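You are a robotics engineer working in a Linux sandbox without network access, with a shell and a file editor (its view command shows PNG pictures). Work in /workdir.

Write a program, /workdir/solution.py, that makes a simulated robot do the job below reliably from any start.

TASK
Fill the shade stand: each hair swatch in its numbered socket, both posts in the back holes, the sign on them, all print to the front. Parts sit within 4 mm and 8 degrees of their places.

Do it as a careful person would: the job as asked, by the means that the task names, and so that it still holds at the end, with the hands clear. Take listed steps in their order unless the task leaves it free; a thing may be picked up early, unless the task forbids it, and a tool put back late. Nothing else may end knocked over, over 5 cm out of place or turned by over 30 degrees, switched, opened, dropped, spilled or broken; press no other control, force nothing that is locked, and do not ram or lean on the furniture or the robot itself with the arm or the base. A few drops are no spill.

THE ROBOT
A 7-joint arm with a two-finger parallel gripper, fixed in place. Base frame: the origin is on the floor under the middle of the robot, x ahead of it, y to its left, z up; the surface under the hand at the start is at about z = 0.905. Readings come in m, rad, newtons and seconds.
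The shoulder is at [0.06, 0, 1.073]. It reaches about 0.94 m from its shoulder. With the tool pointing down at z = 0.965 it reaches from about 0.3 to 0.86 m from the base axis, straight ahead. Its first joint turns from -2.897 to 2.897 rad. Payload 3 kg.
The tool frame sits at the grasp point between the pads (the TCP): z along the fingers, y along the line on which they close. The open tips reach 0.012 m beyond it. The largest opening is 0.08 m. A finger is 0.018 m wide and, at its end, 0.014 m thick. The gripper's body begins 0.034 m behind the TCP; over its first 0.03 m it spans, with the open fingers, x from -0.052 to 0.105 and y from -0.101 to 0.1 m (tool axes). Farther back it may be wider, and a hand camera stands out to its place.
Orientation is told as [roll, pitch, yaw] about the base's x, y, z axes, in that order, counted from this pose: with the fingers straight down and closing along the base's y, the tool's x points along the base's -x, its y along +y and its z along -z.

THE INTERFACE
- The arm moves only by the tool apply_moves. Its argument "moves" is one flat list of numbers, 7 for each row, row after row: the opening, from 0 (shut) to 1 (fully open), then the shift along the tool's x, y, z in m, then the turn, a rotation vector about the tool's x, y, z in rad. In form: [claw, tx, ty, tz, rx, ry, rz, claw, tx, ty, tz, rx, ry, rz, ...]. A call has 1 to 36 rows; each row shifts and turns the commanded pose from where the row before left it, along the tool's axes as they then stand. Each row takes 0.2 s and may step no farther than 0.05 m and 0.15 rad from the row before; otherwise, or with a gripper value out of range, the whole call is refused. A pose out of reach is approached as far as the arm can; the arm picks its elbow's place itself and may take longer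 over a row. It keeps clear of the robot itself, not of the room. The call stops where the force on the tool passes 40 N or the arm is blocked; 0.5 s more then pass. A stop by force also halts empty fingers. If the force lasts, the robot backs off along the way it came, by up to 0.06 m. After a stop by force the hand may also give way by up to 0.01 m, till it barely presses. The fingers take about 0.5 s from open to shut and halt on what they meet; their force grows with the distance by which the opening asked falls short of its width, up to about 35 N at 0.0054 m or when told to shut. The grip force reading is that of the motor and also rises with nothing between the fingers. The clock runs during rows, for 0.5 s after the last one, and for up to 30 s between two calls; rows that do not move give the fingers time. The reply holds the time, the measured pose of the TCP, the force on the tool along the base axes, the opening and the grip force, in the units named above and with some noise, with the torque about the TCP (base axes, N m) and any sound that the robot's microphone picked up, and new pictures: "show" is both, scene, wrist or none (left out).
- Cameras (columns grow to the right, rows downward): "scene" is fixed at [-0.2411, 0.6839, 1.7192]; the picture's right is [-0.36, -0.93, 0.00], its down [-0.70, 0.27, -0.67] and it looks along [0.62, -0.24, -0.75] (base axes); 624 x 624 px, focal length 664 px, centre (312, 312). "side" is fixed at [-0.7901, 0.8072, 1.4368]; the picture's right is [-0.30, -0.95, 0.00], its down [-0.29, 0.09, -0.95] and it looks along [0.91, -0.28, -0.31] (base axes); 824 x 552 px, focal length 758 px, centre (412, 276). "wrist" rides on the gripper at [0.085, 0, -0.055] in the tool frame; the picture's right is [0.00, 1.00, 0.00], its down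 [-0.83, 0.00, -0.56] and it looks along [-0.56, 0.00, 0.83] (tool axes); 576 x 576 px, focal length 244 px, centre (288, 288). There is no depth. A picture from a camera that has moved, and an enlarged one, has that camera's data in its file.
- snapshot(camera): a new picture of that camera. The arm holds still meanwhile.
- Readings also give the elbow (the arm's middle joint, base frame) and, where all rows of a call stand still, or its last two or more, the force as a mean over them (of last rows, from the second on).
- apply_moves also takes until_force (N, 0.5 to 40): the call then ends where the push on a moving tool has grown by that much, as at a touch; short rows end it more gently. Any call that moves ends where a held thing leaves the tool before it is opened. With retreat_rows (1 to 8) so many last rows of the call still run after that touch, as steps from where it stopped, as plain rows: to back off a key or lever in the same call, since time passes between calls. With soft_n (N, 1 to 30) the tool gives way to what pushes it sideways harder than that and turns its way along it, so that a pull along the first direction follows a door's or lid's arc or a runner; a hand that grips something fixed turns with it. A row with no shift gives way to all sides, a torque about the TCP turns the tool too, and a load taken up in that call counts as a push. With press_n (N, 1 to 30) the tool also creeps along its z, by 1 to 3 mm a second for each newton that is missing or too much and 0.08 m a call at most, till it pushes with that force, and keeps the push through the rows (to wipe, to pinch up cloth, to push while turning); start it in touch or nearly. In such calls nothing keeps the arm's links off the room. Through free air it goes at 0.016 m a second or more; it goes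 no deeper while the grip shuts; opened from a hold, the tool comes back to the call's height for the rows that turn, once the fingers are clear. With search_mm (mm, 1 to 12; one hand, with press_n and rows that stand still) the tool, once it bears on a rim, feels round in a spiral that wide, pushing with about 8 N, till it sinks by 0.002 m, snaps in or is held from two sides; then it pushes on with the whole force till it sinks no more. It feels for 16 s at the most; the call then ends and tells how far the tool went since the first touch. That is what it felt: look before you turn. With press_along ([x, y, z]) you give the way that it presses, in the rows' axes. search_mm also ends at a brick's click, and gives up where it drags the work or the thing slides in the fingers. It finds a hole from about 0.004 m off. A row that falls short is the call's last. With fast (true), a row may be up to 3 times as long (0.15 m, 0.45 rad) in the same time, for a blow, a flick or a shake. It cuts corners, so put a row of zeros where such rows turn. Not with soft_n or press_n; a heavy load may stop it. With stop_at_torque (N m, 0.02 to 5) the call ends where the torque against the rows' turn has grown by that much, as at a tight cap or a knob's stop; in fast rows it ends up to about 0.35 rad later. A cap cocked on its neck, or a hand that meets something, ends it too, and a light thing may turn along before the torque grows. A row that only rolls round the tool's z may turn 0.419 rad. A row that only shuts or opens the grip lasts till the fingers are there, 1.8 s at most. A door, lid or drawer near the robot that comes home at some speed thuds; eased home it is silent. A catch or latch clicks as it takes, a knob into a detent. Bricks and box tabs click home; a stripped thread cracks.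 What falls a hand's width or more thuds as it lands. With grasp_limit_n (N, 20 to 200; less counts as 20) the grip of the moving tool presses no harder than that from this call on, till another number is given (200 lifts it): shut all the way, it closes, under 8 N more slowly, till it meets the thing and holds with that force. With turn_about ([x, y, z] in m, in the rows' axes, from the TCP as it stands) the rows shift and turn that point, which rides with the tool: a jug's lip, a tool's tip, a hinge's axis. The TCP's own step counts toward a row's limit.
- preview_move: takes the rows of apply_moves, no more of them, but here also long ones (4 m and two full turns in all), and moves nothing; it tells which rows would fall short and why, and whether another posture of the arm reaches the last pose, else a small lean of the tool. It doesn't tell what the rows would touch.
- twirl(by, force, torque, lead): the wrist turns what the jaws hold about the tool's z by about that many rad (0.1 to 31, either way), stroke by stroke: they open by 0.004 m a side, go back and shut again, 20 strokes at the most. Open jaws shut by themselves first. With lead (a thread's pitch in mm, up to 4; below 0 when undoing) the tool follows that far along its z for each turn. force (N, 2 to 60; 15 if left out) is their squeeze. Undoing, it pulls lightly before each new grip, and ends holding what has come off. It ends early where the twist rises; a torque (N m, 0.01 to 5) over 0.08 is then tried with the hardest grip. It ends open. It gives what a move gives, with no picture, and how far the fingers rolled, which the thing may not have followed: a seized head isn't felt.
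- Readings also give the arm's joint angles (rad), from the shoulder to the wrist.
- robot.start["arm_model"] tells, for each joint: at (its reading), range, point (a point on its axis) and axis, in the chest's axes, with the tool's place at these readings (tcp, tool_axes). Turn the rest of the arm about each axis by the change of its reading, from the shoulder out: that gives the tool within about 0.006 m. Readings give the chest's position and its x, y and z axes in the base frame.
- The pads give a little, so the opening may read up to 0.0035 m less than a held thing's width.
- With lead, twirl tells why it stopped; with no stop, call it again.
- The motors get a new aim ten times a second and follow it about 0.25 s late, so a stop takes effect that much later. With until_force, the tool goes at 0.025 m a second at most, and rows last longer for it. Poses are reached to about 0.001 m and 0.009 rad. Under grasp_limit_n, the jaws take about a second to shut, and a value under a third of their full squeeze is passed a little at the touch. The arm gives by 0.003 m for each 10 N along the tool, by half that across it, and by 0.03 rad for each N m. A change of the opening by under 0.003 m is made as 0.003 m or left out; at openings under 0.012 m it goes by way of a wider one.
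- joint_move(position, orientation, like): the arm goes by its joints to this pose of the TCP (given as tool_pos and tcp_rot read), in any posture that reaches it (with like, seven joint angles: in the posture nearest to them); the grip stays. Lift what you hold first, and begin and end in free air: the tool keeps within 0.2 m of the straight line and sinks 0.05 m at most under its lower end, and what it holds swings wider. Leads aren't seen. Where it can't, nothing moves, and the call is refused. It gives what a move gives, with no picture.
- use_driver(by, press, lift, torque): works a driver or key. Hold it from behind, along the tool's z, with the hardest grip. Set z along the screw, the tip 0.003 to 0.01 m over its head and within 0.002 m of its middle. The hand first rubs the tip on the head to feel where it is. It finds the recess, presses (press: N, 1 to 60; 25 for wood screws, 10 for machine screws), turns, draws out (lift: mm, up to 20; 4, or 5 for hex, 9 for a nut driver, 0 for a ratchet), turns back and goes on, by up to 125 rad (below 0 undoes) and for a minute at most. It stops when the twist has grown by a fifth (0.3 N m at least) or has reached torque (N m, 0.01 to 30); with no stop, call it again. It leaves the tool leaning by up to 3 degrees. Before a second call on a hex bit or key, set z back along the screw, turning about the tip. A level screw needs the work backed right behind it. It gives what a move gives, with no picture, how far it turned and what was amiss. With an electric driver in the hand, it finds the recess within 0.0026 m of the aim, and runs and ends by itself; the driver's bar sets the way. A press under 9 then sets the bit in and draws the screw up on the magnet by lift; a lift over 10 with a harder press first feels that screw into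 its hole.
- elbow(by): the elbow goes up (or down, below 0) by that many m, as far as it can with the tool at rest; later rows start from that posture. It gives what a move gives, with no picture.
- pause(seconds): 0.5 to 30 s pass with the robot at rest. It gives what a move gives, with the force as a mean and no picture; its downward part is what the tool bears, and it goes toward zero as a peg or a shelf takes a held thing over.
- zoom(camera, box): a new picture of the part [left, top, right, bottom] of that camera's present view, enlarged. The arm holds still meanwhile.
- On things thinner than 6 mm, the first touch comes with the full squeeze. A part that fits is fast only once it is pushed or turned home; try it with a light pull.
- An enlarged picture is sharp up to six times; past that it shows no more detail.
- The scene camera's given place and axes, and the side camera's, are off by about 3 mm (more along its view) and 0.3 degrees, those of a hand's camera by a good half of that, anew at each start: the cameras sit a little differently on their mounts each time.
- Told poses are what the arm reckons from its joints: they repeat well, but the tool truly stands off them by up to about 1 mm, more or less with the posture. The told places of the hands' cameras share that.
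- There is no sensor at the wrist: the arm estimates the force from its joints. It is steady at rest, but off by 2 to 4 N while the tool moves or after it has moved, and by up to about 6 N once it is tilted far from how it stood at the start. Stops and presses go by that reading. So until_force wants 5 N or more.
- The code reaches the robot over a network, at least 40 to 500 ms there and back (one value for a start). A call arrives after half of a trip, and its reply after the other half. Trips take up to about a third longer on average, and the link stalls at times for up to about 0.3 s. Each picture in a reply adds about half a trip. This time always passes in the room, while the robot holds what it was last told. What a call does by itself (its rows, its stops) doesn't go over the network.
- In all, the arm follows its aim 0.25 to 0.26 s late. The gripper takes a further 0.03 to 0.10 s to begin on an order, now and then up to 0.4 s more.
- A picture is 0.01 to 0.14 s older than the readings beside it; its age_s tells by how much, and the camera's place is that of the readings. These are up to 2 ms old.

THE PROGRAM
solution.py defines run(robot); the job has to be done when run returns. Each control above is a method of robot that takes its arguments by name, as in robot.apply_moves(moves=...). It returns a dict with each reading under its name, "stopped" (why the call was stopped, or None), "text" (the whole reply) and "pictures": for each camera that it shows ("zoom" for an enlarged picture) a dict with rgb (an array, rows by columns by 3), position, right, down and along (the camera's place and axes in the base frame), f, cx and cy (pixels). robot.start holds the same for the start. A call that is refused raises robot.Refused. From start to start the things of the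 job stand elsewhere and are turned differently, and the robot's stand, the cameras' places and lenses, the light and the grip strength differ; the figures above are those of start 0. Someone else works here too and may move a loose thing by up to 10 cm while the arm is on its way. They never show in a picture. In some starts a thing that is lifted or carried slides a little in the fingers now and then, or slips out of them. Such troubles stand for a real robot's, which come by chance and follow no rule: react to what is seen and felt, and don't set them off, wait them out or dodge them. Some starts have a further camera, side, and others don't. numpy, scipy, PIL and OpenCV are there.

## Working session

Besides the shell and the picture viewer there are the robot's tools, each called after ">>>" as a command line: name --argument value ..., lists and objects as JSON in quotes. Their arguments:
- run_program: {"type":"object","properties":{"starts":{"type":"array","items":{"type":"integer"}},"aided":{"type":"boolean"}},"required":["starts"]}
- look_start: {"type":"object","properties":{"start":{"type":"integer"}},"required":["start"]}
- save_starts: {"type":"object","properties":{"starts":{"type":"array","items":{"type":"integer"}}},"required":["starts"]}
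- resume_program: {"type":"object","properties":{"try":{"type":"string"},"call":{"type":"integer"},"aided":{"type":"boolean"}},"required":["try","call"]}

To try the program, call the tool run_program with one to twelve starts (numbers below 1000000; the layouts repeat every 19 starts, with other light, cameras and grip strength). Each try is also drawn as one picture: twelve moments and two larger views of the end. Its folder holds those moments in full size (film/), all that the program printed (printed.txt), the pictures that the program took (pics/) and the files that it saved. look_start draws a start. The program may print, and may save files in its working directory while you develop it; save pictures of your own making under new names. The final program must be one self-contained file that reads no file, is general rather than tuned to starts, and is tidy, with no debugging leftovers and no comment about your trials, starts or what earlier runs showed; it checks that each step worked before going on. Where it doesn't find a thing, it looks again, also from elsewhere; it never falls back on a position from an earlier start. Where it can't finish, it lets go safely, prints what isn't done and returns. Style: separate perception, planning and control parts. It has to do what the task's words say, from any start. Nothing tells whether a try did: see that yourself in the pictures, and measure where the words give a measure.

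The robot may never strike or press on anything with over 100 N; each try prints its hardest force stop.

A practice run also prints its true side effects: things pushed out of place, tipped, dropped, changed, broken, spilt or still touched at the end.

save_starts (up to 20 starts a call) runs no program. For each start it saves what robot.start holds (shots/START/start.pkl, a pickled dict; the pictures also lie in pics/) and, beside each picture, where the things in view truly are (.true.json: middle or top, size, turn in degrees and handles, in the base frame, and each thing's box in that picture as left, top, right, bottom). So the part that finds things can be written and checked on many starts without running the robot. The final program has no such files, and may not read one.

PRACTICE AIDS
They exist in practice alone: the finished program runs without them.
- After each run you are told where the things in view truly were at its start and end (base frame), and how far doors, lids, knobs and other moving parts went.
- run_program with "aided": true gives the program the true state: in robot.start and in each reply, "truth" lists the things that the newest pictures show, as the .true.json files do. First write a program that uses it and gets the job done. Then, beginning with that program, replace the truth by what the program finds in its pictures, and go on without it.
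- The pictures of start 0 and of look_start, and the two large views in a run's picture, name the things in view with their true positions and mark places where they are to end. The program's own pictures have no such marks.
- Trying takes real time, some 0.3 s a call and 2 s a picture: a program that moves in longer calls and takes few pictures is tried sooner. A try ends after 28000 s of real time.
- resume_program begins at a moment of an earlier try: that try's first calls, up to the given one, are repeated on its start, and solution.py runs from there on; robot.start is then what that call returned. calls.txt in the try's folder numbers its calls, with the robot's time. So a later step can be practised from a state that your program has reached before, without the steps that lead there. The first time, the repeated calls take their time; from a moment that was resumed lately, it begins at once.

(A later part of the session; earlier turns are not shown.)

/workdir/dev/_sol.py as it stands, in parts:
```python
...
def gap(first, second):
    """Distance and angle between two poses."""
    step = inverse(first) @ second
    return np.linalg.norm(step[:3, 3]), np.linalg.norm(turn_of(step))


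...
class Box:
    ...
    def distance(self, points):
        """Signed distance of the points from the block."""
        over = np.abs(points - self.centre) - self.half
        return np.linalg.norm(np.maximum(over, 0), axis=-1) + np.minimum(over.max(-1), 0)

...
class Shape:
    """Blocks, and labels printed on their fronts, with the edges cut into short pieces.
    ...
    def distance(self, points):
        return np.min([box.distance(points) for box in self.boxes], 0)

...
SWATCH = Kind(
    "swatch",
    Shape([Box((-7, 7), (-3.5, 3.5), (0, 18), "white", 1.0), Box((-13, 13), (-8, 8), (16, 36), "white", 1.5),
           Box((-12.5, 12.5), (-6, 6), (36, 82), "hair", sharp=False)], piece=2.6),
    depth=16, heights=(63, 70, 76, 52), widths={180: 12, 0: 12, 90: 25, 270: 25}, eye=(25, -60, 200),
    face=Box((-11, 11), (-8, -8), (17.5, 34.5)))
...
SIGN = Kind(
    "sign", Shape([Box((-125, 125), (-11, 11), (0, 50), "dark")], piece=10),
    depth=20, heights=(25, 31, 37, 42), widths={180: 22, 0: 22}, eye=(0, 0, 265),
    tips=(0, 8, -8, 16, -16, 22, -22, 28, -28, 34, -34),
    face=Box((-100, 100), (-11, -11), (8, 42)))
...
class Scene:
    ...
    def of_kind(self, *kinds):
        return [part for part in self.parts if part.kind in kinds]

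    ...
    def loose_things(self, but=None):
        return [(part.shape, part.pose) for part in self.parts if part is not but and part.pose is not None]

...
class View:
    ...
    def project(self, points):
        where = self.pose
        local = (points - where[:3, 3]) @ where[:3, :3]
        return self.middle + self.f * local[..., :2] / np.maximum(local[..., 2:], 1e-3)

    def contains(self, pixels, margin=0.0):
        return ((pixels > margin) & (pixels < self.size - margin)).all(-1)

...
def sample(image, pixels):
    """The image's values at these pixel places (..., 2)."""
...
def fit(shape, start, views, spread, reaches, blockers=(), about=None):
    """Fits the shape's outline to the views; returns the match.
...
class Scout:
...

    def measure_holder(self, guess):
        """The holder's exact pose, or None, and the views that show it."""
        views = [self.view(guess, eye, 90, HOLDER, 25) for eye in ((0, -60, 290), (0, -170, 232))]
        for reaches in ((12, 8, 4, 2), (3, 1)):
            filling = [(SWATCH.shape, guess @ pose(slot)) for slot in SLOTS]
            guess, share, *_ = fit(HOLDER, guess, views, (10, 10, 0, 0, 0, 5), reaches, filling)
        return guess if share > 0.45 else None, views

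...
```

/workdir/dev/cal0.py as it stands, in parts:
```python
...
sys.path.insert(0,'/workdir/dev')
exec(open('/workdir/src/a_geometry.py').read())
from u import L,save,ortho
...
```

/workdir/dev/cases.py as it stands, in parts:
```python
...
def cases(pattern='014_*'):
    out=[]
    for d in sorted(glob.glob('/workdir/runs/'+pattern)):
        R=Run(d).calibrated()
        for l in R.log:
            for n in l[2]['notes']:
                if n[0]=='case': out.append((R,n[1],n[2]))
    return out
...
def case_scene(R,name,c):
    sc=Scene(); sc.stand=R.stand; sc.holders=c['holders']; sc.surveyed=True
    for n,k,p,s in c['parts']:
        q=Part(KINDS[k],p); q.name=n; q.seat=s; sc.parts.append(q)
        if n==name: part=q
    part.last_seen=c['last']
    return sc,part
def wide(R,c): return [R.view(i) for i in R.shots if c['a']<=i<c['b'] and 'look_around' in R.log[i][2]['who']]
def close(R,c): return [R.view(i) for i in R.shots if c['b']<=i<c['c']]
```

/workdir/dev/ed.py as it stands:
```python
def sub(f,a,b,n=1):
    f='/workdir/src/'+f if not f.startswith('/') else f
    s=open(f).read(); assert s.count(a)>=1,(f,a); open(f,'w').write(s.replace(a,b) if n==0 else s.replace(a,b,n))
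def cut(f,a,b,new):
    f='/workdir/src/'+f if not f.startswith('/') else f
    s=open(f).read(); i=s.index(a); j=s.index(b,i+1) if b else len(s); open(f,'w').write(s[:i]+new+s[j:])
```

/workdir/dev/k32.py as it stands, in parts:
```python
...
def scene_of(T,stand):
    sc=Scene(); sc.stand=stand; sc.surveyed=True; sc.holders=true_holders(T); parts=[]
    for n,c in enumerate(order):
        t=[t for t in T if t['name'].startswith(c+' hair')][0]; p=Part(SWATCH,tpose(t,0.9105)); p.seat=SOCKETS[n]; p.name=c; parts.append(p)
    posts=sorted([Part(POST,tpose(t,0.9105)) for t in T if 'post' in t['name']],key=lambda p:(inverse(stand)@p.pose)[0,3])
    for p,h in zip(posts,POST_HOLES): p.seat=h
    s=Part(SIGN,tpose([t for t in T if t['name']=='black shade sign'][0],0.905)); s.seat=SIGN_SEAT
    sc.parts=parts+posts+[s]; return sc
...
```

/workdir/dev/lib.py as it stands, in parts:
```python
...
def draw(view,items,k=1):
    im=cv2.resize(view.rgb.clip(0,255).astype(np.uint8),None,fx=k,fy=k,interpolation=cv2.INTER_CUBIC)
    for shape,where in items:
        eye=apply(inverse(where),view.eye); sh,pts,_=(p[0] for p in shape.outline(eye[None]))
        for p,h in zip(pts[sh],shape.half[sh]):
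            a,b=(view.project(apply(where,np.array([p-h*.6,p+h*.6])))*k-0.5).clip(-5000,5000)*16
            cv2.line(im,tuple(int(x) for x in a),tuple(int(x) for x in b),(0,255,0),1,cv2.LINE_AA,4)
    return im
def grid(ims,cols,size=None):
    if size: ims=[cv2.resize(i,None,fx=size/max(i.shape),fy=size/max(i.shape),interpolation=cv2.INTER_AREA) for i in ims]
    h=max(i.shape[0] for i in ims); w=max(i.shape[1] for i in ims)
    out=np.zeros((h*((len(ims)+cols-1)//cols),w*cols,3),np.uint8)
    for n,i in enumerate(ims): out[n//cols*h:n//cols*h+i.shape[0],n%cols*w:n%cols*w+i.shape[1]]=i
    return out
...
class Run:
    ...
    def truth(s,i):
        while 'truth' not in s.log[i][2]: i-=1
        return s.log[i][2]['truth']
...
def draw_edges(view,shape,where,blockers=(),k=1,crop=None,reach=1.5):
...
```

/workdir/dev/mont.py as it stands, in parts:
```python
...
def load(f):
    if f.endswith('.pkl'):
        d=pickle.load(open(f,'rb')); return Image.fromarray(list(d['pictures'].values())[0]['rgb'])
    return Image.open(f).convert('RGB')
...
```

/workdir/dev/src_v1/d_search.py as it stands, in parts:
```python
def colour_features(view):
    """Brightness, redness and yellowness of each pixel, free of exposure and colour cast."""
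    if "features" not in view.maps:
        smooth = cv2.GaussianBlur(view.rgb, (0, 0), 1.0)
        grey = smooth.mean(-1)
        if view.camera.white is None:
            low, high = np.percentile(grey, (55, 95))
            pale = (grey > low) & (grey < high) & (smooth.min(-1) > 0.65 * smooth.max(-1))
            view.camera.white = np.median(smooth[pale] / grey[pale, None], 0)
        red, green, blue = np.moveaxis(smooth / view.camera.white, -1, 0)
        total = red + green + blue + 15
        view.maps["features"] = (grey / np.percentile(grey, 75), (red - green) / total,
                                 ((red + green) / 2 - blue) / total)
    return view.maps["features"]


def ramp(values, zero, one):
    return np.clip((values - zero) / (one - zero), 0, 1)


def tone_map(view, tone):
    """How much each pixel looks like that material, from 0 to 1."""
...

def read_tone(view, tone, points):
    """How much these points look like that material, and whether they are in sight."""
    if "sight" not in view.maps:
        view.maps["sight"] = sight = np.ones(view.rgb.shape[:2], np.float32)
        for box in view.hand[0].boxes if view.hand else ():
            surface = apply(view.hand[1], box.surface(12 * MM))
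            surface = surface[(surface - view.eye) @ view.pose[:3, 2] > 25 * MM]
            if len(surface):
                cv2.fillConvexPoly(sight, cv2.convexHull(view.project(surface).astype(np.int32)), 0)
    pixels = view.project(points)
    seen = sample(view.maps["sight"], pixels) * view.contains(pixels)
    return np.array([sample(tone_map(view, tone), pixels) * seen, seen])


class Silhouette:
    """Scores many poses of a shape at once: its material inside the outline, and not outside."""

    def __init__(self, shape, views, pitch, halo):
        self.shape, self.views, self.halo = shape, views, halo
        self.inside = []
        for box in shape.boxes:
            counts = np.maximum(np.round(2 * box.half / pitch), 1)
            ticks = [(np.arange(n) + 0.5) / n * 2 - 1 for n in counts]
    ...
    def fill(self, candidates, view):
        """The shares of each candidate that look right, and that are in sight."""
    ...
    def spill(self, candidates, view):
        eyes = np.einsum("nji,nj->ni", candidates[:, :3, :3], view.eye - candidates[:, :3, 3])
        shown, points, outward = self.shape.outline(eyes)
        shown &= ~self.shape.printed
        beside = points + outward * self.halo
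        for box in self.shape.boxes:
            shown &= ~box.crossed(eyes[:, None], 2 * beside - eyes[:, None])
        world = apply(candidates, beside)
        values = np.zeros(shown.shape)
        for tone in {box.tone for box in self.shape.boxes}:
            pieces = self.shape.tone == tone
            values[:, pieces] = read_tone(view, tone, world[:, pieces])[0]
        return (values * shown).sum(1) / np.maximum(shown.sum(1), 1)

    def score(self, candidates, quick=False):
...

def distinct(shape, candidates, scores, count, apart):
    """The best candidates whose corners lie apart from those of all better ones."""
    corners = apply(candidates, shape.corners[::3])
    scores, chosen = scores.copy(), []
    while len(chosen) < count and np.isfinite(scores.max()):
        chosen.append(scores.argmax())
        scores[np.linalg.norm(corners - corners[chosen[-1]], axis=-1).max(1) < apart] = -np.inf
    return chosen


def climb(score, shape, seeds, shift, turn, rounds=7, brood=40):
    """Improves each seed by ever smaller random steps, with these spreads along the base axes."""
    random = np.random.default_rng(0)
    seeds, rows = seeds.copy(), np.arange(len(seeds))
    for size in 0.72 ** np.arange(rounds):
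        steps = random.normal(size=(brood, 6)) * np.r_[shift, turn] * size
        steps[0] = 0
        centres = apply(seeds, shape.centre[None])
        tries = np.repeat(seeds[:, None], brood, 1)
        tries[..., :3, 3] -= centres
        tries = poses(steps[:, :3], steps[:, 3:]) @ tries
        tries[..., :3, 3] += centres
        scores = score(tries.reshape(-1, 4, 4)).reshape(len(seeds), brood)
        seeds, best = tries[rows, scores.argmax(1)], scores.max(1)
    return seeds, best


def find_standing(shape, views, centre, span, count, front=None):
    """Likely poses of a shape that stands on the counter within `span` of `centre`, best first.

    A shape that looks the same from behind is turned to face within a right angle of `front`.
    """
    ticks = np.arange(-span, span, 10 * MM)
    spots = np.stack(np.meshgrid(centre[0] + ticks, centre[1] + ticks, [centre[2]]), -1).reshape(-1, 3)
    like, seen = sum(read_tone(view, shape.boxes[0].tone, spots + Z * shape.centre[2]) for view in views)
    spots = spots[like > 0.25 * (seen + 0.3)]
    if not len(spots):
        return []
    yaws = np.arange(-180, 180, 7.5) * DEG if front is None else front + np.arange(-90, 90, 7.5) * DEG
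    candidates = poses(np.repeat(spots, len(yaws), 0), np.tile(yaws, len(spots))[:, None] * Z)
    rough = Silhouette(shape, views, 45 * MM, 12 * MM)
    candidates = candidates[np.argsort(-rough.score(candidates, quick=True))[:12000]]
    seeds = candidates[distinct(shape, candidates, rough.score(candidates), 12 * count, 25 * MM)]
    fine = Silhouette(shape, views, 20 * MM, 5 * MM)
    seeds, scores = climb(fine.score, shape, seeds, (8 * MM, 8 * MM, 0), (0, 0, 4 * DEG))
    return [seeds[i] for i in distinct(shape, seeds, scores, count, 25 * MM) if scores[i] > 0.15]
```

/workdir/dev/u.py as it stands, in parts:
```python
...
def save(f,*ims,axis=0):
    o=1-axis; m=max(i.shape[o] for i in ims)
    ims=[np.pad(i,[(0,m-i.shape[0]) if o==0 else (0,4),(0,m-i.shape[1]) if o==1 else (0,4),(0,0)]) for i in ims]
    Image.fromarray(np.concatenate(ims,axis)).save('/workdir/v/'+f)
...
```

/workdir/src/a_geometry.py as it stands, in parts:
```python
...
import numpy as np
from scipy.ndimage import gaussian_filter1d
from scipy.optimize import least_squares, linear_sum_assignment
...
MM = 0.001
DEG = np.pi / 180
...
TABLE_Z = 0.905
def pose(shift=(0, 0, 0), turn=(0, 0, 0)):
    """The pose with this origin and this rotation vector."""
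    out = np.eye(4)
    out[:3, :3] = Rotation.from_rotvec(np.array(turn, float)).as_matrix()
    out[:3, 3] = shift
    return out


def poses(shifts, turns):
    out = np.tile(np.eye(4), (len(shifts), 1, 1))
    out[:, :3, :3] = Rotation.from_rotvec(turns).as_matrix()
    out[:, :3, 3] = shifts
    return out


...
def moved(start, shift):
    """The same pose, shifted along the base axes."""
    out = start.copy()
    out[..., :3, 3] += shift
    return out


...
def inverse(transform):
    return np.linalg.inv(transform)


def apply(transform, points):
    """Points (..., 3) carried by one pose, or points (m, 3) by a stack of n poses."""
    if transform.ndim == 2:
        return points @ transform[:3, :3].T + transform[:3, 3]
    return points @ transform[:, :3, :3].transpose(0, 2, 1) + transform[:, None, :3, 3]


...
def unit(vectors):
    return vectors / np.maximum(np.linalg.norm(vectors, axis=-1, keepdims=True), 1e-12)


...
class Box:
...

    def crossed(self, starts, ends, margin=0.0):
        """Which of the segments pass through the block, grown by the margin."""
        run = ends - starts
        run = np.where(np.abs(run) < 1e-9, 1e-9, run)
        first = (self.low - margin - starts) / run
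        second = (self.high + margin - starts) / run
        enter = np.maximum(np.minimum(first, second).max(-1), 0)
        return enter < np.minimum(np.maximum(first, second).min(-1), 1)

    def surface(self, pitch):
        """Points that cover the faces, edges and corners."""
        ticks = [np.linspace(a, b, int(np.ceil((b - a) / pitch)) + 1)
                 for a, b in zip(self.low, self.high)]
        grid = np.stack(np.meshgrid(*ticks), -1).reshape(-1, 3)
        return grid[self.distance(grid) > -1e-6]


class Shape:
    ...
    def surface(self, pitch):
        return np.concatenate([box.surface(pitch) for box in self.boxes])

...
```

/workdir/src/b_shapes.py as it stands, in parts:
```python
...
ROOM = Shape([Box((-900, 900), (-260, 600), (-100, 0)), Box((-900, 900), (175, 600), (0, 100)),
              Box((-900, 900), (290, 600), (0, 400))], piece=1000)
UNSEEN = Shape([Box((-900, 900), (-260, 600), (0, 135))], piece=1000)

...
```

View /workdir/v/a.png

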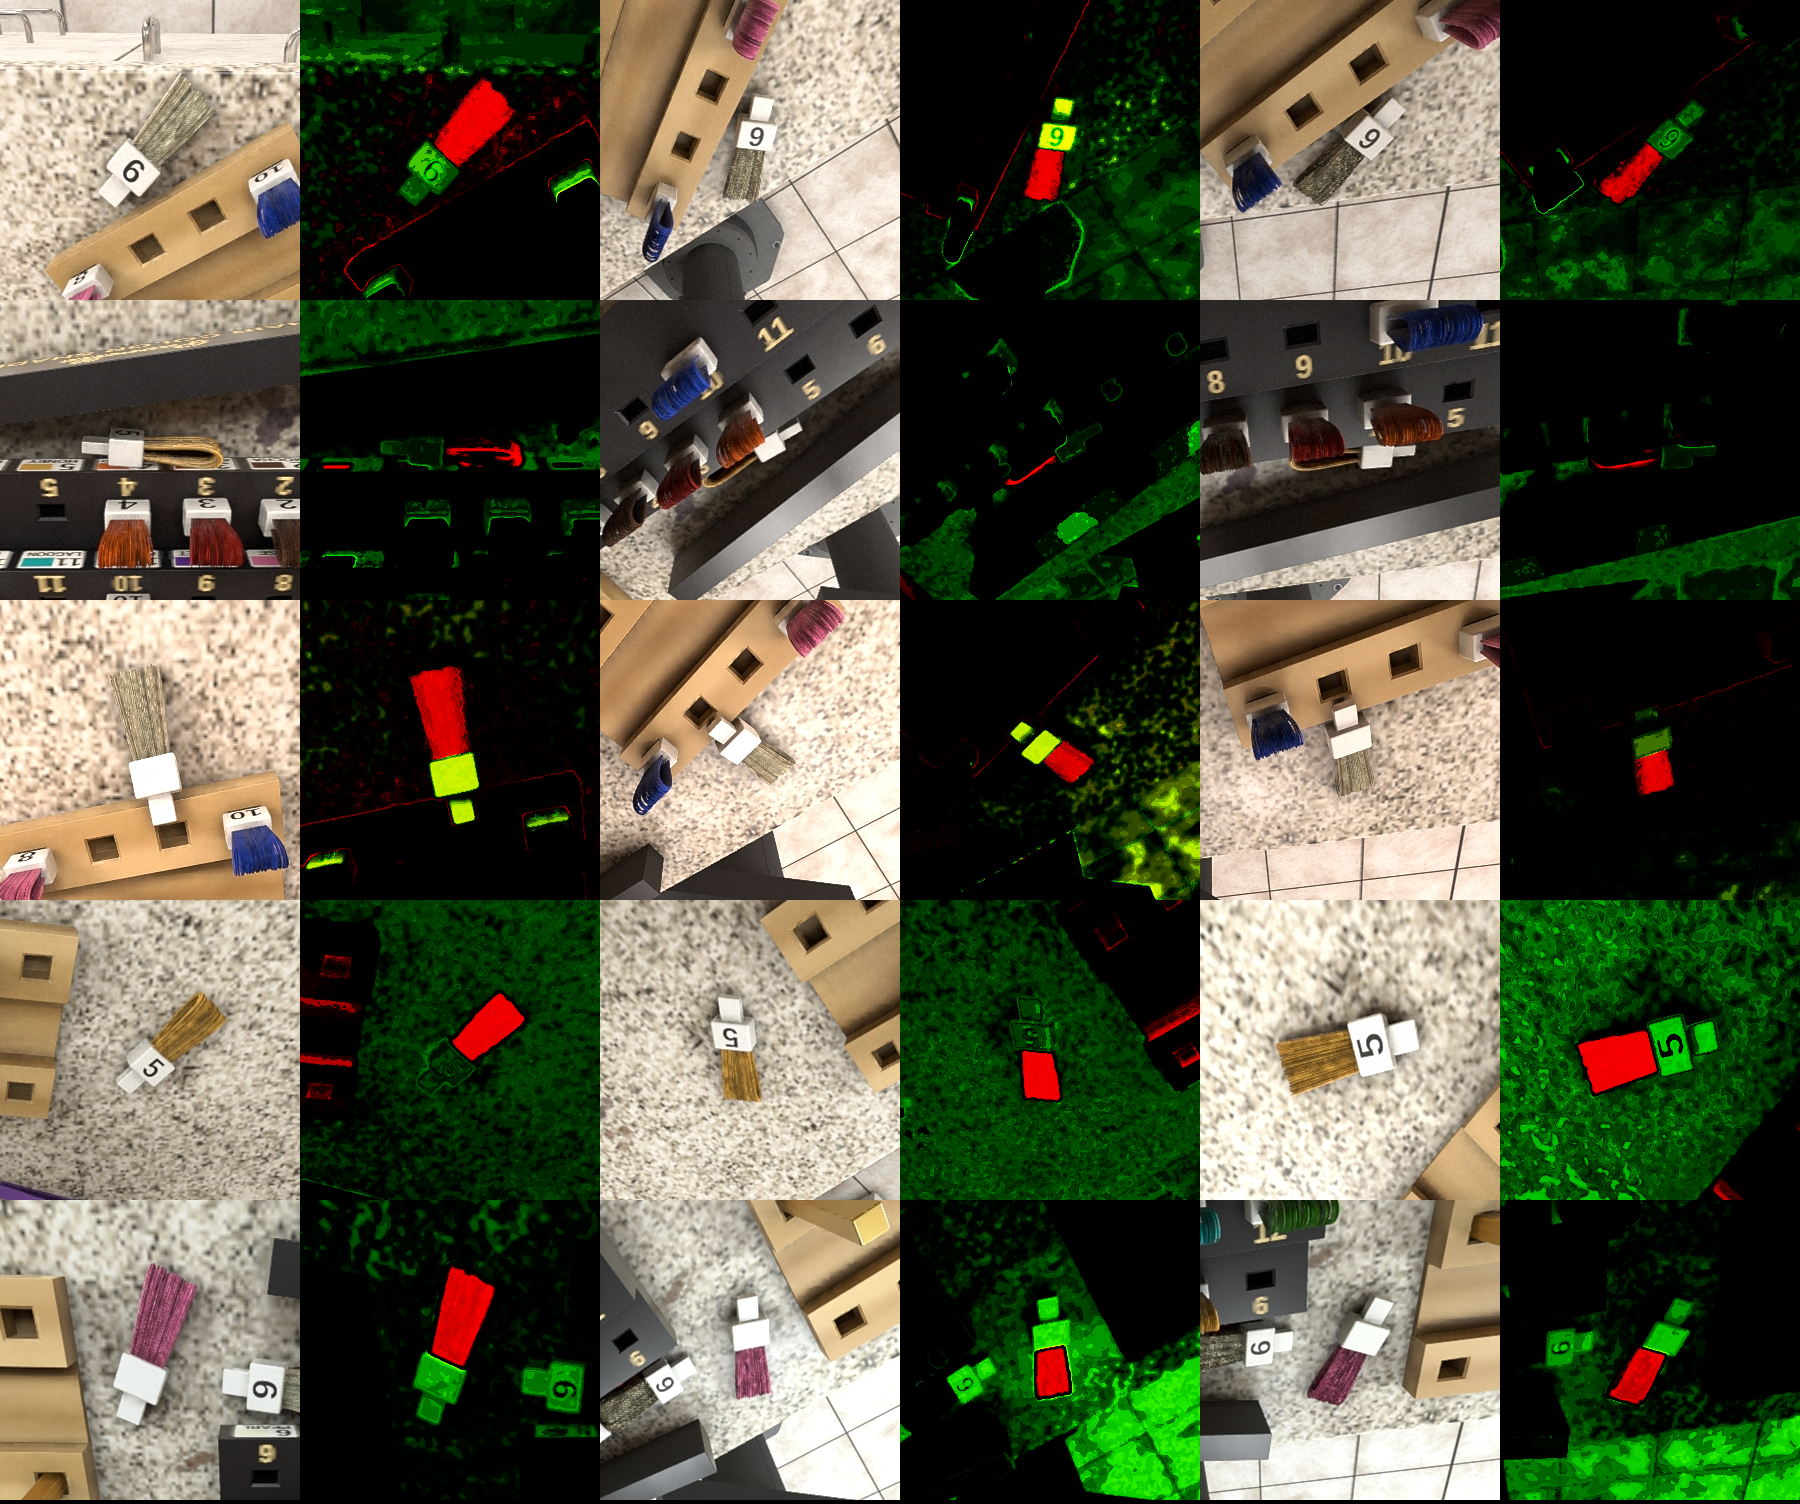

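```bash
cd /workdir/dev && cp -r ../src src_v2 && cat > e1.py <<'EOF'
from ed import *
sub('a_geometry.py','from scipy.ndimage import gaussian_filter1d','from scipy.ndimage import gaussian_filter, gaussian_filter1d')
cut('a_geometry.py','    def crossed(self','    def surface(self, pitch):\n        """Points','''    def entry(self, starts, ends, margin=0.0):
        """At which share of their length the segments enter the block, grown by the margin; 1 if never."""
        run = ends - starts
        run = np.where(np.abs(run) < 1e-9, 1e-9, run)
        first = (self.low - margin - starts) / run
        second = (self.high + margin - starts) / run
        enter = np.clip(np.minimum(first, second).max(-1), 0, 1)
        return np.where(enter < np.maximum(first, second).min(-1), enter, 1)

    def crossed(self, starts, ends, margin=0.0):
        return self.entry(starts, ends, margin) < 1

''')
cut('d_search.py','def read_tone','class Silhouette','''def trace(view, fixtures=(), covers=()):
    """Notes for each pixel how far the view reaches, and which fixture's material it shows (0 for none).

    Pixels that show the hand or one of the `covers` are of no use and reach nowhere.
    """
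    pixels = np.stack(np.meshgrid(*(np.arange(2, size + 2, 4) for size in view.size)), -1) - view.middle
    rays = unit(np.dstack([pixels, np.full(pixels.shape[:2], view.f)])) @ view.pose[:3, :3].T
    reach, material = np.full(pixels.shape[:2], FAR), np.zeros(pixels.shape[:2])
    for things, margin in ((fixtures, 0), (list(covers) + [view.hand] * bool(view.hand), 2.5 * MM)):
        for shape, where in things:
            eye, ends = apply(inverse(where), view.eye), apply(inverse(where), view.eye + FAR * rays)
            for box in shape.boxes:
                entry = FAR * box.entry(eye, ends, margin)
                first = (entry > 25 * MM) & (entry < reach)
                reach[first], material[first] = (0, 0) if margin else (entry[first], 1 + (box.tone == "wood"))
    for name, coarse in (("reach", reach), ("material", material)):
        view.maps[name] = np.kron(coarse, np.ones((4, 4)))[:view.size[1], :view.size[0]].astype(np.float32)


def read_tone(view, tone, points):
    """How much these points look like that material, and whether they are in sight."""
    if "reach" not in view.maps:
        trace(view)
    pixels = view.project(points)
    seen = view.contains(pixels) & (np.linalg.norm(points - view.eye, axis=-1) < sample(view.maps["reach"], pixels) + 4 * MM)
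    return np.array([sample(tone_map(view, tone), pixels) * seen, seen])


def colours_of(shape, where, views):
    """Colours of the shape's last block, as they may look in brighter, dimmer or glancing light."""
    random, box = np.random.default_rng(0), shape.boxes[-1]
    points = apply(where, box.centre + box.half * (random.uniform(-0.6, 0.6, (8000, 3)) + 0.3 * Z))
    colours = np.concatenate([sample(cv2.GaussianBlur(view.rgb, (0, 0), 2.0), view.project(points)) for view in views])
    gain, gloss = np.exp(random.normal(0.1, 0.3, (len(colours), 1))), random.exponential(6, (len(colours), 1))
    return np.clip(colours * gain + gloss, 0, 255)


def colour_cells(colours):
    """The cells of these colours in a grid of brightness and two hues."""
    red, green, blue = np.log(np.moveaxis(colours, -1, 0) + 8)
    axes = [(red + green + blue) / 0.45 - 13] + [np.arcsinh(hue / 0.15) / 0.14 + 22 for hue in (red - green, green - blue)]
    return np.ravel_multi_index([axis.astype(int) for axis in axes], COLOUR_GRID, mode="clip")


def colour_shares(cells, blur):
    counts = np.bincount(cells.ravel(), minlength=np.prod(COLOUR_GRID)) / max(cells.size, 1)
    return gaussian_filter(counts.reshape(COLOUR_GRID), blur).ravel()


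def mark_part(part, views, scene):
    """Maps in the views how much more each pixel looks like the part than like what is known to be there."""
    fixtures = scene.fixtures() + [(sign.shape, sign.pose) for sign in scene.of_kind(SIGN) if sign.pose is not None]
    for view in views:
        trace(view, fixtures, [thing for thing in scene.loose_things(but=part) if thing[0] is not SIGN.shape])
    smooth = np.array([cv2.GaussianBlur(view.rgb, (0, 0), 1.6) for view in views])
    cells, materials = colour_cells(smooth), np.array([view.maps["material"] for view in views])
    own, likeness = colour_shares(colour_cells(part.colours), 1.0), np.zeros(cells.shape, np.float32)
    for material in np.unique(materials):
        there = cells[materials == material]
        likeness[materials == material] = (own / (own + 2 * colour_shares(there, 0.6) + 1e-5))[there]
    for view, like, blue in zip(views, likeness, smooth[..., 2]):
        view.maps[part.shape.boxes[-1].tone] = like
        view.maps["white"] = ramp(blue / np.percentile(blue, 80), 0.5, 1.2).astype(np.float32)


''')
sub('d_search.py','def colour_features(view):','FAR = 3.0\nCOLOUR_GRID = (26, 46, 46)\n\n\ndef colour_features(view):')
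sub('d_search.py','''def find_standing(''','''def find_fallen(part, views, scene, centre, span, count):
    """Likely poses of a part that lies anyhow within `span` of `centre`, best first."""
    shape, box = part.shape, part.shape.boxes[-1]
    mark_part(part, views, scene)
    ticks = np.arange(-span, span, 6 * MM)
    heights = TABLE_Z + np.arange(6, 135, 6) * MM
    spots = np.stack(np.meshgrid(centre[0] + ticks, centre[1] + ticks, heights), -1).reshape(-1, 3)
    like, seen = sum(read_tone(view, box.tone, spots) for view in views)
    spots = spots[np.argsort(-like / (seen + 1))[:600]]
    angles = np.array(list(itertools.product(range(0, 360, 20), range(15, 130, 25), (0, 90)))) * DEG
    turns = poses(np.zeros((len(angles), 3)), Rotation.from_euler("ZXZ", angles).as_rotvec()) @ pose(-box.centre)
    candidates = np.concatenate([moved(turns, spot) for spot in spots])
    rough = Silhouette(shape, views, 15 * MM, 5 * MM)
    candidates = candidates[np.argsort(-rough.score(candidates, quick=True))[:3000]]
    seeds = candidates[distinct(shape, candidates, rough.score(candidates), 6 * count, 14 * MM)]
    fine = Silhouette(shape, views, 7 * MM, 2.5 * MM)
    seeds, scores = climb(fine.score, shape, seeds, [5 * MM] * 3, [14 * DEG] * 3, rounds=12, brood=30, shrink=0.82)
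    return [(seeds[i], scores[i]) for i in distinct(shape, seeds, scores, count, 20 * MM)]


def find_standing(''')
sub('d_search.py','rounds=7, brood=40):','rounds=7, brood=40, shrink=0.72):')
sub('d_search.py','in 0.72 ** np','in shrink ** np')
sub('d_search.py','(seen + 0.3)]','(seen + 0.3)]')
EOF
python e1.py; cat >> cases.py <<'EOF'
from k32 import order,scene_of
def learn(R,part):
    sc0=scene_of(R.truth(0),R.stand)
    if part.kind is SWATCH: p0=sc0.parts[int(part.name.split()[1])-1].pose
    else: p0=sc0.parts[12+('right' in part.name)].pose
    sh=[i for i in R.shots if 'measure_holder' in R.log[i][2]['who']]
    i=min(sh[::2],key=lambda i:np.linalg.norm(R.view(i).eye-p0[:3,3])); j=sh[sh.index(i)+1]
    part.colours=colours_of(part.shape,p0,[R.view(i),R.view(j)])
def usable(c): return c['truth'] and c['truth']['centre'][2]>0.9
EOF
cat > c5.py <<'EOF'
from cases import *
C=cases(os.environ.get('G','014_*')); ims=[]
for k in (map(int,sys.argv[1:]) if sys.argv[1:] else range(len(C))):
    R,name,c=C[k]
    if not usable(c): continue
    sc,part=case_scene(R,name,c); learn(R,part); V=wide(R,c); at=np.array(c['truth']['centre']); t0=time.time()
    F=find_fallen(part,V,sc,c['last'][:3,3],0.17,3)
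    print(k,name,c['truth']['tilt'],round(time.time()-t0,1),' | '.join(f"{s:.2f} e{np.linalg.norm(apply(p,part.shape.centre)-at)/MM:.1f} t{np.arccos(p[2,2])/DEG:.0f}" for p,s in F),flush=True)
    w=close(R,c)[0]; im=draw(w,[(part.shape,F[0][0])]); cv2.putText(im,f'{k}',(5,30),0,1,(255,0,0),2); ims.append(im)
save("a.png",grid(ims,8,230))
EOF
python c5.py
```

```text
0 swatch 3 73 6.7 0.85 e2.8 t81 | 0.85 e2.6 t76 | 0.70 e5.9 t57
1 swatch 4 0 6.7 0.55 e26.2 t65 | 0.54 e2.6 t1 | 0.48 e22.6 t55
2 swatch 12 0 6.6 0.42 e8.3 t1 | 0.42 e8.1 t2 | 0.42 e28.0 t67
3 swatch 11 0 6.4 0.55 e5.0 t3 | 0.55 e6.0 t2 | 0.52 e26.2 t69
6 left post 0 2.2 0.63 e1.7 t1 | 0.57 e25.0 t1 | 0.53 e34.3 t1
7 swatch 3 0 6.6 0.61 e2.5 t4 | 0.60 e4.6 t3 | 0.46 e8.8 t18
8 swatch 4 0 6.6 0.60 e19.2 t46 | 0.56 e3.3 t3 | 0.54 e8.1 t3
9 swatch 10 94 6.7 0.73 e4.2 t90 | 0.73 e3.6 t95 | 0.63 e37.8 t76
10 swatch 12 0 6.5 0.49 e3.3 t1 | 0.48 e3.3 t2 | 0.48 e23.2 t54
11 swatch 5 94 6.7 0.69 e2.9 t94 | 0.67 e2.4 t91 | 0.51 e12.9 t67
12 swatch 8 94 6.6 0.68 e1.4 t95 | 0.64 e4.1 t100 | 0.52 e10.0 t73
13 swatch 2 94 6.8 0.57 e4.2 t99 | 0.56 e4.2 t93 | 0.49 e25.2 t63
14 swatch 3 94 7.0 0.82 e1.6 t99 | 0.81 e1.6 t100 | 0.59 e38.1 t79
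15 swatch 4 87 6.9 0.69 e1.7 t93 | 0.59 e35.7 t56 | 0.59 e34.1 t50
16 swatch 6 109 6.8 0.70 e1.2 t112 | 0.69 e1.9 t114 | 0.60 e6.5 t87
17 swatch 12 0 6.5 0.59 e2.6 t3 | 0.59 e5.0 t3 | 0.40 e8.2 t14
18 swatch 11 90 6.8 0.56 e10.1 t86 | 0.40 e15.3 t145 | 0.35 e7.4 t124
19 swatch 3 94 7.0 0.73 e17.4 t61 | 0.71 e22.9 t46 | 0.65 e53.5 t57
20 swatch 6 79 6.8 0.64 e2.2 t84 | 0.62 e37.9 t91 | 0.61 e37.6 t91
22 left post 94 2.1 0.71 e2.0 t94 | 0.71 e2.0 t86 | 0.59 e13.3 t101
23 swatch 8 94 6.6 0.72 e2.1 t92 | 0.70 e0.8 t98 | 0.45 e36.8 t89
24 swatch 6 94 6.6 0.61 e3.0 t98 | 0.59 e2.2 t96 | 0.58 e4.6 t100
25 swatch 7 0 6.5 0.48 e183.7 t116 | 0.47 e186.9 t119 | 0.47 e193.1 t107
26 swatch 9 0 6.5 0.55 e3.8 t2 | 0.49 e235.9 t52 | 0.49 e8.7 t9
27 swatch 5 90 6.3 0.63 e6.8 t87 | 0.52 e8.0 t90 | 0.50 e0.9 t124
28 right post 0 2.1 0.69 e2.8 t1 | 0.62 e22.0 t1 | 0.59 e28.1 t1
29 swatch 8 0 6.7 0.50 e3.4 t1 | 0.50 e3.6 t0 | 0.39 e16.1 t14
30 swatch 4 94 7.0 0.63 e3.2 t102 | 0.63 e4.0 t101 | 0.61 e5.4 t100
31 swatch 6 93 6.8 0.64 e1.5 t98 | 0.57 e35.0 t54 | 0.56 e33.4 t54
33 swatch 12 0 6.7 0.39 e26.4 t57 | 0.39 e7.9 t1 | 0.38 e5.7 t1
34 swatch 11 0 6.6 0.47 e6.3 t4 | 0.47 e5.5 t3 | 0.41 e23.6 t51
35 swatch 8 0 6.5 0.60 e1.7 t1 | 0.60 e1.5 t1 | 0.59 e203.2 t132
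36 swatch 4 0 6.8 0.56 e24.4 t62 | 0.56 e3.3 t3 | 0.55 e32.5 t81
37 swatch 6 92 6.7 0.53 e7.7 t87 | 0.42 e28.8 t106 | 0.40 e9.1 t36
38 swatch 11 0 6.7 0.49 e8.7 t1 | 0.46 e13.2 t1 | 0.42 e24.8 t52
39 swatch 8 0 6.6 0.56 e2.8 t3 | 0.56 e6.2 t2 | 0.45 e35.2 t99
```

```bash
cd /workdir/dev && cat > e2.py <<'EOF'
from ed import *
cut('d_search.py','        values = np.zeros(shown.shape)','def distinct','''        values = np.zeros((2, *shown.shape))
        for tone in {box.tone for box in self.shape.boxes}:
            pieces = self.shape.tone == tone
            values[:, :, pieces] = read_tone(view, tone, world[:, pieces])
        like, seen = (values * shown).sum(-1)
        return like / np.maximum(seen, 1)

    def score(self, candidates, quick=False):
        totals = np.zeros((2, len(candidates)))
        for start in range(0, len(candidates), 4000):
            part = slice(start, start + 4000)
            for view in self.views:
                like, seen = self.fill(candidates[part], view)
                totals[:, part] += like - (0 if quick else seen * self.spill(candidates[part], view)), seen
        return totals[0] / (totals[1] + 0.2 * len(self.views))


''')
cut('d_search.py','def find_fallen','def find_standing','''def misplacement(shape, candidates, supports):
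    """How far each candidate sticks into the supports or hovers over them."""
    points = apply(candidates, shape.surface(25 * MM))
    gaps = [other.distance(apply(inverse(where), points)).min(1) for other, where in supports]
    return np.abs(np.min(gaps, 0))


def find_fallen(part, views, scene, centre, span, count):
    """Likely poses of a part that lies anyhow within `span` of `centre`, best first."""
    shape, box = part.shape, part.shape.boxes[-1]
    supports = [(COUNTER, scene.stand)] + [thing for thing in scene.things(but=part) if gap(thing[1], pose(centre))[0] < span + 0.2]
    mark_part(part, views, scene)
    ticks = np.arange(-span, span, 6 * MM)
    heights = TABLE_Z + np.arange(6, 135, 6) * MM
    spots = np.stack(np.meshgrid(centre[0] + ticks, centre[1] + ticks, heights), -1).reshape(-1, 3)
    like, seen = sum(read_tone(view, box.tone, spots) for view in views)
    spots = spots[np.argsort(-like / (seen + 1))[:600]]
    angles = np.array(list(itertools.product(range(0, 360, 20), (0, 25, 50, 72, 92, 112), (0, 90)))) * DEG
    turns = poses(np.zeros((len(angles), 3)), Rotation.from_euler("ZXZ", angles).as_rotvec()) @ pose(-box.centre)
    candidates = np.concatenate([moved(turns, spot) for spot in spots])
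    rough, fine = Silhouette(shape, views, 15 * MM, 5 * MM), Silhouette(shape, views, 7 * MM, 2.5 * MM)

    def score(tries, silhouette=fine, slack=2 * MM):
        return silhouette.score(tries) - np.maximum(misplacement(shape, tries, supports) - slack, 0) / (40 * MM)

    candidates = candidates[np.argsort(-rough.score(candidates, quick=True))[:8000]]
    seeds = candidates[distinct(shape, candidates, score(candidates, rough, 6 * MM), 5 * count, 14 * MM)]
    seeds, scores = climb(score, shape, seeds, [5 * MM] * 3, [14 * DEG] * 3, rounds=12, brood=30, shrink=0.82)
    return [(seeds[i], scores[i]) for i in distinct(shape, seeds, scores, count, 20 * MM)]


''')
sub('b_shapes.py','UNSEEN =','COUNTER = Shape(ROOM.boxes[:1], piece=1000)\nUNSEEN =')
EOF
python e2.py; python c5.py
```

```text
0 swatch 3 73 9.1 0.75 e2.5 t76 | 0.74 e4.3 t75 | 0.52 e2.8 t114
1 swatch 4 0 9.3 0.43 e21.6 t48 | 0.41 e35.3 t81 | 0.41 e3.2 t2
2 swatch 12 0 9.3 0.33 e14.9 t4 | 0.33 e14.9 t4 | 0.32 e21.3 t46
3 swatch 11 0 9.6 0.43 e15.1 t2 | 0.39 e27.5 t69 | 0.39 e15.0 t6
6 left post 0 3.0 0.54 e3.5 t2 | 0.53 e17.8 t1
7 swatch 3 0 9.9 0.53 e2.3 t3 | 0.53 e1.9 t4 | 0.38 e14.3 t36
8 swatch 4 0 9.8 0.47 e2.9 t2 | 0.45 e2.7 t3 | 0.44 e28.7 t76
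9 swatch 10 94 9.7 0.64 e2.5 t95 | 0.63 e5.6 t91 | 0.40 e39.8 t82
10 swatch 12 0 9.4 0.38 e14.6 t3 | 0.38 e14.6 t3 | 0.36 e28.5 t65
11 swatch 5 94 9.1 0.59 e2.5 t94 | 0.53 e6.0 t89 | 0.39 e38.5 t89
12 swatch 8 94 9.1 0.60 e0.7 t93 | 0.50 e3.7 t92 | 0.45 e11.9 t107
13 swatch 2 94 9.1 0.49 e5.3 t95 | 0.48 e1.5 t92 | 0.14 e98.2 t92
14 swatch 3 94 9.3 0.72 e1.9 t95 | 0.69 e5.4 t93 | 0.43 e35.7 t89
15 swatch 4 87 9.2 0.62 e1.6 t90 | 0.52 e5.9 t90 | 0.39 e11.9 t64
16 swatch 6 109 9.1 0.61 e2.5 t109 | 0.57 e4.3 t105 | 0.47 e10.4 t107
17 swatch 12 0 9.6 0.44 e14.5 t2 | 0.44 e14.5 t2 | 0.37 e16.4 t28
18 swatch 11 90 9.5 0.47 e5.7 t81 | 0.47 e7.3 t77 | 0.33 e6.0 t93
19 swatch 3 94 10.1 0.66 e1.2 t99 | 0.56 e5.9 t89 | 0.42 e36.2 t85
20 swatch 6 79 9.4 0.56 e2.4 t79 | 0.53 e37.6 t99 | 0.51 e38.1 t97
22 left post 94 3.1 0.62 e2.5 t93 | 0.62 e1.6 t83 | 0.53 e16.7 t85
23 swatch 8 94 9.9 0.63 e1.6 t92 | 0.57 e5.9 t91 | 0.39 e36.1 t90
24 swatch 6 94 9.6 0.54 e6.5 t94 | 0.52 e4.6 t92 | 0.49 e8.3 t92
25 swatch 7 0 10.1 0.29 e15.0 t2 | 0.28 e16.6 t2 | 0.27 e16.8 t19
26 swatch 9 0 10.0 0.43 e14.1 t2 | 0.43 e14.1 t2 | 0.37 e15.8 t26
27 swatch 5 90 10.3 0.53 e6.9 t90 | 0.45 e12.2 t110 | 0.31 e40.6 t91
28 right post 0 3.3 0.59 e2.8 t1 | 0.57 e16.0 t2 | 0.56 e15.7 t1
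29 swatch 8 0 9.8 0.39 e14.6 t4 | 0.38 e14.8 t4 | 0.29 e12.9 t24
30 swatch 4 94 10.6 0.53 e5.1 t98 | 0.52 e5.3 t95 | 0.51 e7.8 t95
31 swatch 6 93 10.4 0.58 e3.5 t94 | 0.47 e8.2 t94 | 0.37 e10.5 t61
33 swatch 12 0 10.3 0.29 e22.6 t48 | 0.28 e2.9 t1 | 0.28 e2.9 t1
34 swatch 11 0 10.2 0.38 e14.7 t3 | 0.38 e14.7 t3 | 0.33 e22.3 t43
35 swatch 8 0 9.6 0.47 e2.9 t0 | 0.47 e2.9 t0 | 0.38 e15.6 t28
36 swatch 4 0 10.4 0.43 e3.4 t0 | 0.43 e3.4 t0 | 0.43 e26.8 t69
37 swatch 6 92 10.6 0.46 e5.1 t84 | 0.36 e2.8 t87 | 0.33 e35.0 t26
38 swatch 11 0 10.1 0.40 e14.4 t1 | 0.40 e14.6 t1 | 0.36 e15.9 t20
39 swatch 8 0 9.8 0.49 e2.8 t5 | 0.49 e2.8 t5 | 0.39 e37.5 t102
```

```bash
cd /workdir/dev && cat > c6.py <<'EOF'
from cases import *
C=cases(); out={}
for k in range(len(C)):
    R,name,c=C[k]
    if not usable(c) or (c['truth']['tilt']==0 and k not in (7,8,39)): continue
    sc,part=case_scene(R,name,c); learn(R,part); V=wide(R,c)
    out[k]=find_fallen(part,V,sc,c['last'][:3,3],0.17,3)
pickle.dump(out,open('found.pkl','wb'))
EOF
python c6.py; cat > c7.py <<'EOF'
from cases import *
C=cases(); ims=[]; found=pickle.load(open('found.pkl','rb'))
for k,F in found.items():
    R,name,c=C[k]; sc,part=case_scene(R,name,c); V=wide(R,c); W=close(R,c); at=np.array(c['truth']['centre']); t0=time.time(); o=[]
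    key=pose(part.shape.boxes[len(part.shape.boxes)//2].centre)
    for n,(p,s) in enumerate(F):
        m=fit(part.shape,p,W,(4,4,4,6,6,12),(6,4,3,2,1.5,1),sc.things(part),about=p@key)
        o.append(f"{s:.2f} e{np.linalg.norm(apply(m.pose,part.shape.centre)-at)/MM:.1f} t{np.arccos(m.pose[2,2])/DEG:.0f} sh{m.share:.2f}/{m.weakest:.2f}")
        if n==0: im=draw_edges(W[0],part.shape,m.pose,sc.things(part)); cv2.putText(im,f'{k}',(5,30),0,1,(255,0,0),2); ims.append(im)
    print(k,name,c['truth']['tilt'],round(time.time()-t0,1),' | '.join(o),flush=True)
save("a.png",grid(ims,6,310))
EOF
python c7.py
```

```text
0 swatch 3 73 1.6 0.75 e1.4 t72 sh0.96/0.91 | 0.74 e6.8 t66 sh0.52/0.34 | 0.52 e6.8 t66 sh0.54/0.38
7 swatch 3 0 1.5 0.53 e0.5 t2 sh0.66/0.53 | 0.53 e0.5 t2 sh0.66/0.52 | 0.38 e28.4 t22 sh0.43/0.15
8 swatch 4 0 1.4 0.47 e0.6 t3 sh0.68/0.57 | 0.45 e0.7 t3 sh0.68/0.57 | 0.44 e33.4 t87 sh0.17/0.13
9 swatch 10 94 1.4 0.64 e2.2 t94 sh0.54/0.46 | 0.63 e5.6 t88 sh0.55/0.44 | 0.40 e44.9 t118 sh0.28/0.20
11 swatch 5 94 1.3 0.59 e2.9 t90 sh0.54/0.42 | 0.53 e5.5 t89 sh0.44/0.28 | 0.39 e36.8 t81 sh0.10/0.09
12 swatch 8 94 1.2 0.60 e1.5 t94 sh0.47/0.36 | 0.50 e1.2 t96 sh0.37/0.35 | 0.45 e9.6 t91 sh0.31/0.26
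13 swatch 2 94 1.5 0.49 e1.2 t94 sh0.82/0.61 | 0.48 e3.4 t90 sh0.53/0.46 | 0.14 e98.2 t92 sh0.10/0.10
14 swatch 3 94 1.5 0.72 e0.4 t94 sh0.89/0.83 | 0.69 e3.9 t90 sh0.53/0.45 | 0.43 e33.1 t99 sh0.15/0.09
15 swatch 4 87 1.4 0.62 e0.9 t88 sh0.86/0.63 | 0.52 e0.9 t88 sh0.85/0.63 | 0.39 e8.5 t77 sh0.42/0.10
16 swatch 6 109 1.4 0.61 e0.6 t109 sh0.86/0.84 | 0.57 e5.5 t102 sh0.43/0.26 | 0.47 e5.7 t101 sh0.47/0.29
18 swatch 11 90 1.2 0.47 e0.4 t90 sh0.96/0.89 | 0.47 e0.4 t90 sh0.96/0.89 | 0.33 e4.9 t87 sh0.34/0.29
19 swatch 3 94 1.5 0.66 e0.7 t94 sh0.90/0.88 | 0.56 e0.8 t94 sh0.90/0.88 | 0.42 e38.7 t79 sh0.13/0.10
20 swatch 6 79 1.4 0.56 e1.1 t78 sh0.87/0.82 | 0.53 e39.5 t103 sh0.51/0.22 | 0.51 e37.1 t91 sh0.37/0.04
22 left post 94 0.8 0.62 e5.7 t97 sh0.48/0.31 | 0.62 e0.6 t86 sh0.94/0.85 | 0.53 e15.2 t86 sh0.50/0.03
23 swatch 8 94 1.4 0.63 e0.5 t94 sh0.91/0.88 | 0.57 e5.7 t89 sh0.48/0.37 | 0.39 e37.5 t91 sh0.14/0.11
24 swatch 6 94 1.6 0.54 e5.2 t90 sh0.49/0.38 | 0.52 e5.3 t90 sh0.49/0.37 | 0.49 e1.8 t93 sh0.51/0.36
27 swatch 5 90 1.3 0.53 e2.1 t90 sh0.50/0.46 | 0.45 e20.9 t94 sh0.31/0.21 | 0.31 e36.6 t93 sh0.23/0.14
30 swatch 4 94 1.6 0.53 e2.2 t91 sh0.53/0.46 | 0.52 e5.8 t86 sh0.48/0.38 | 0.51 e1.1 t94 sh0.91/0.89
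31 swatch 6 93 1.5 0.58 e0.6 t93 sh0.97/0.95 | 0.47 e0.6 t93 sh0.96/0.94 | 0.37 e9.5 t77 sh0.46/0.18
37 swatch 6 92 1.5 0.46 e0.9 t92 sh0.99/0.93 | 0.36 e10.0 t77 sh0.25/0.20 | 0.33 e39.0 t26 sh0.48/0.38
39 swatch 8 0 1.3 0.49 e1.0 t1 sh0.86/0.74 | 0.49 e1.0 t1 sh0.86/0.74 | 0.39 e31.7 t109 sh0.27/0.18
```

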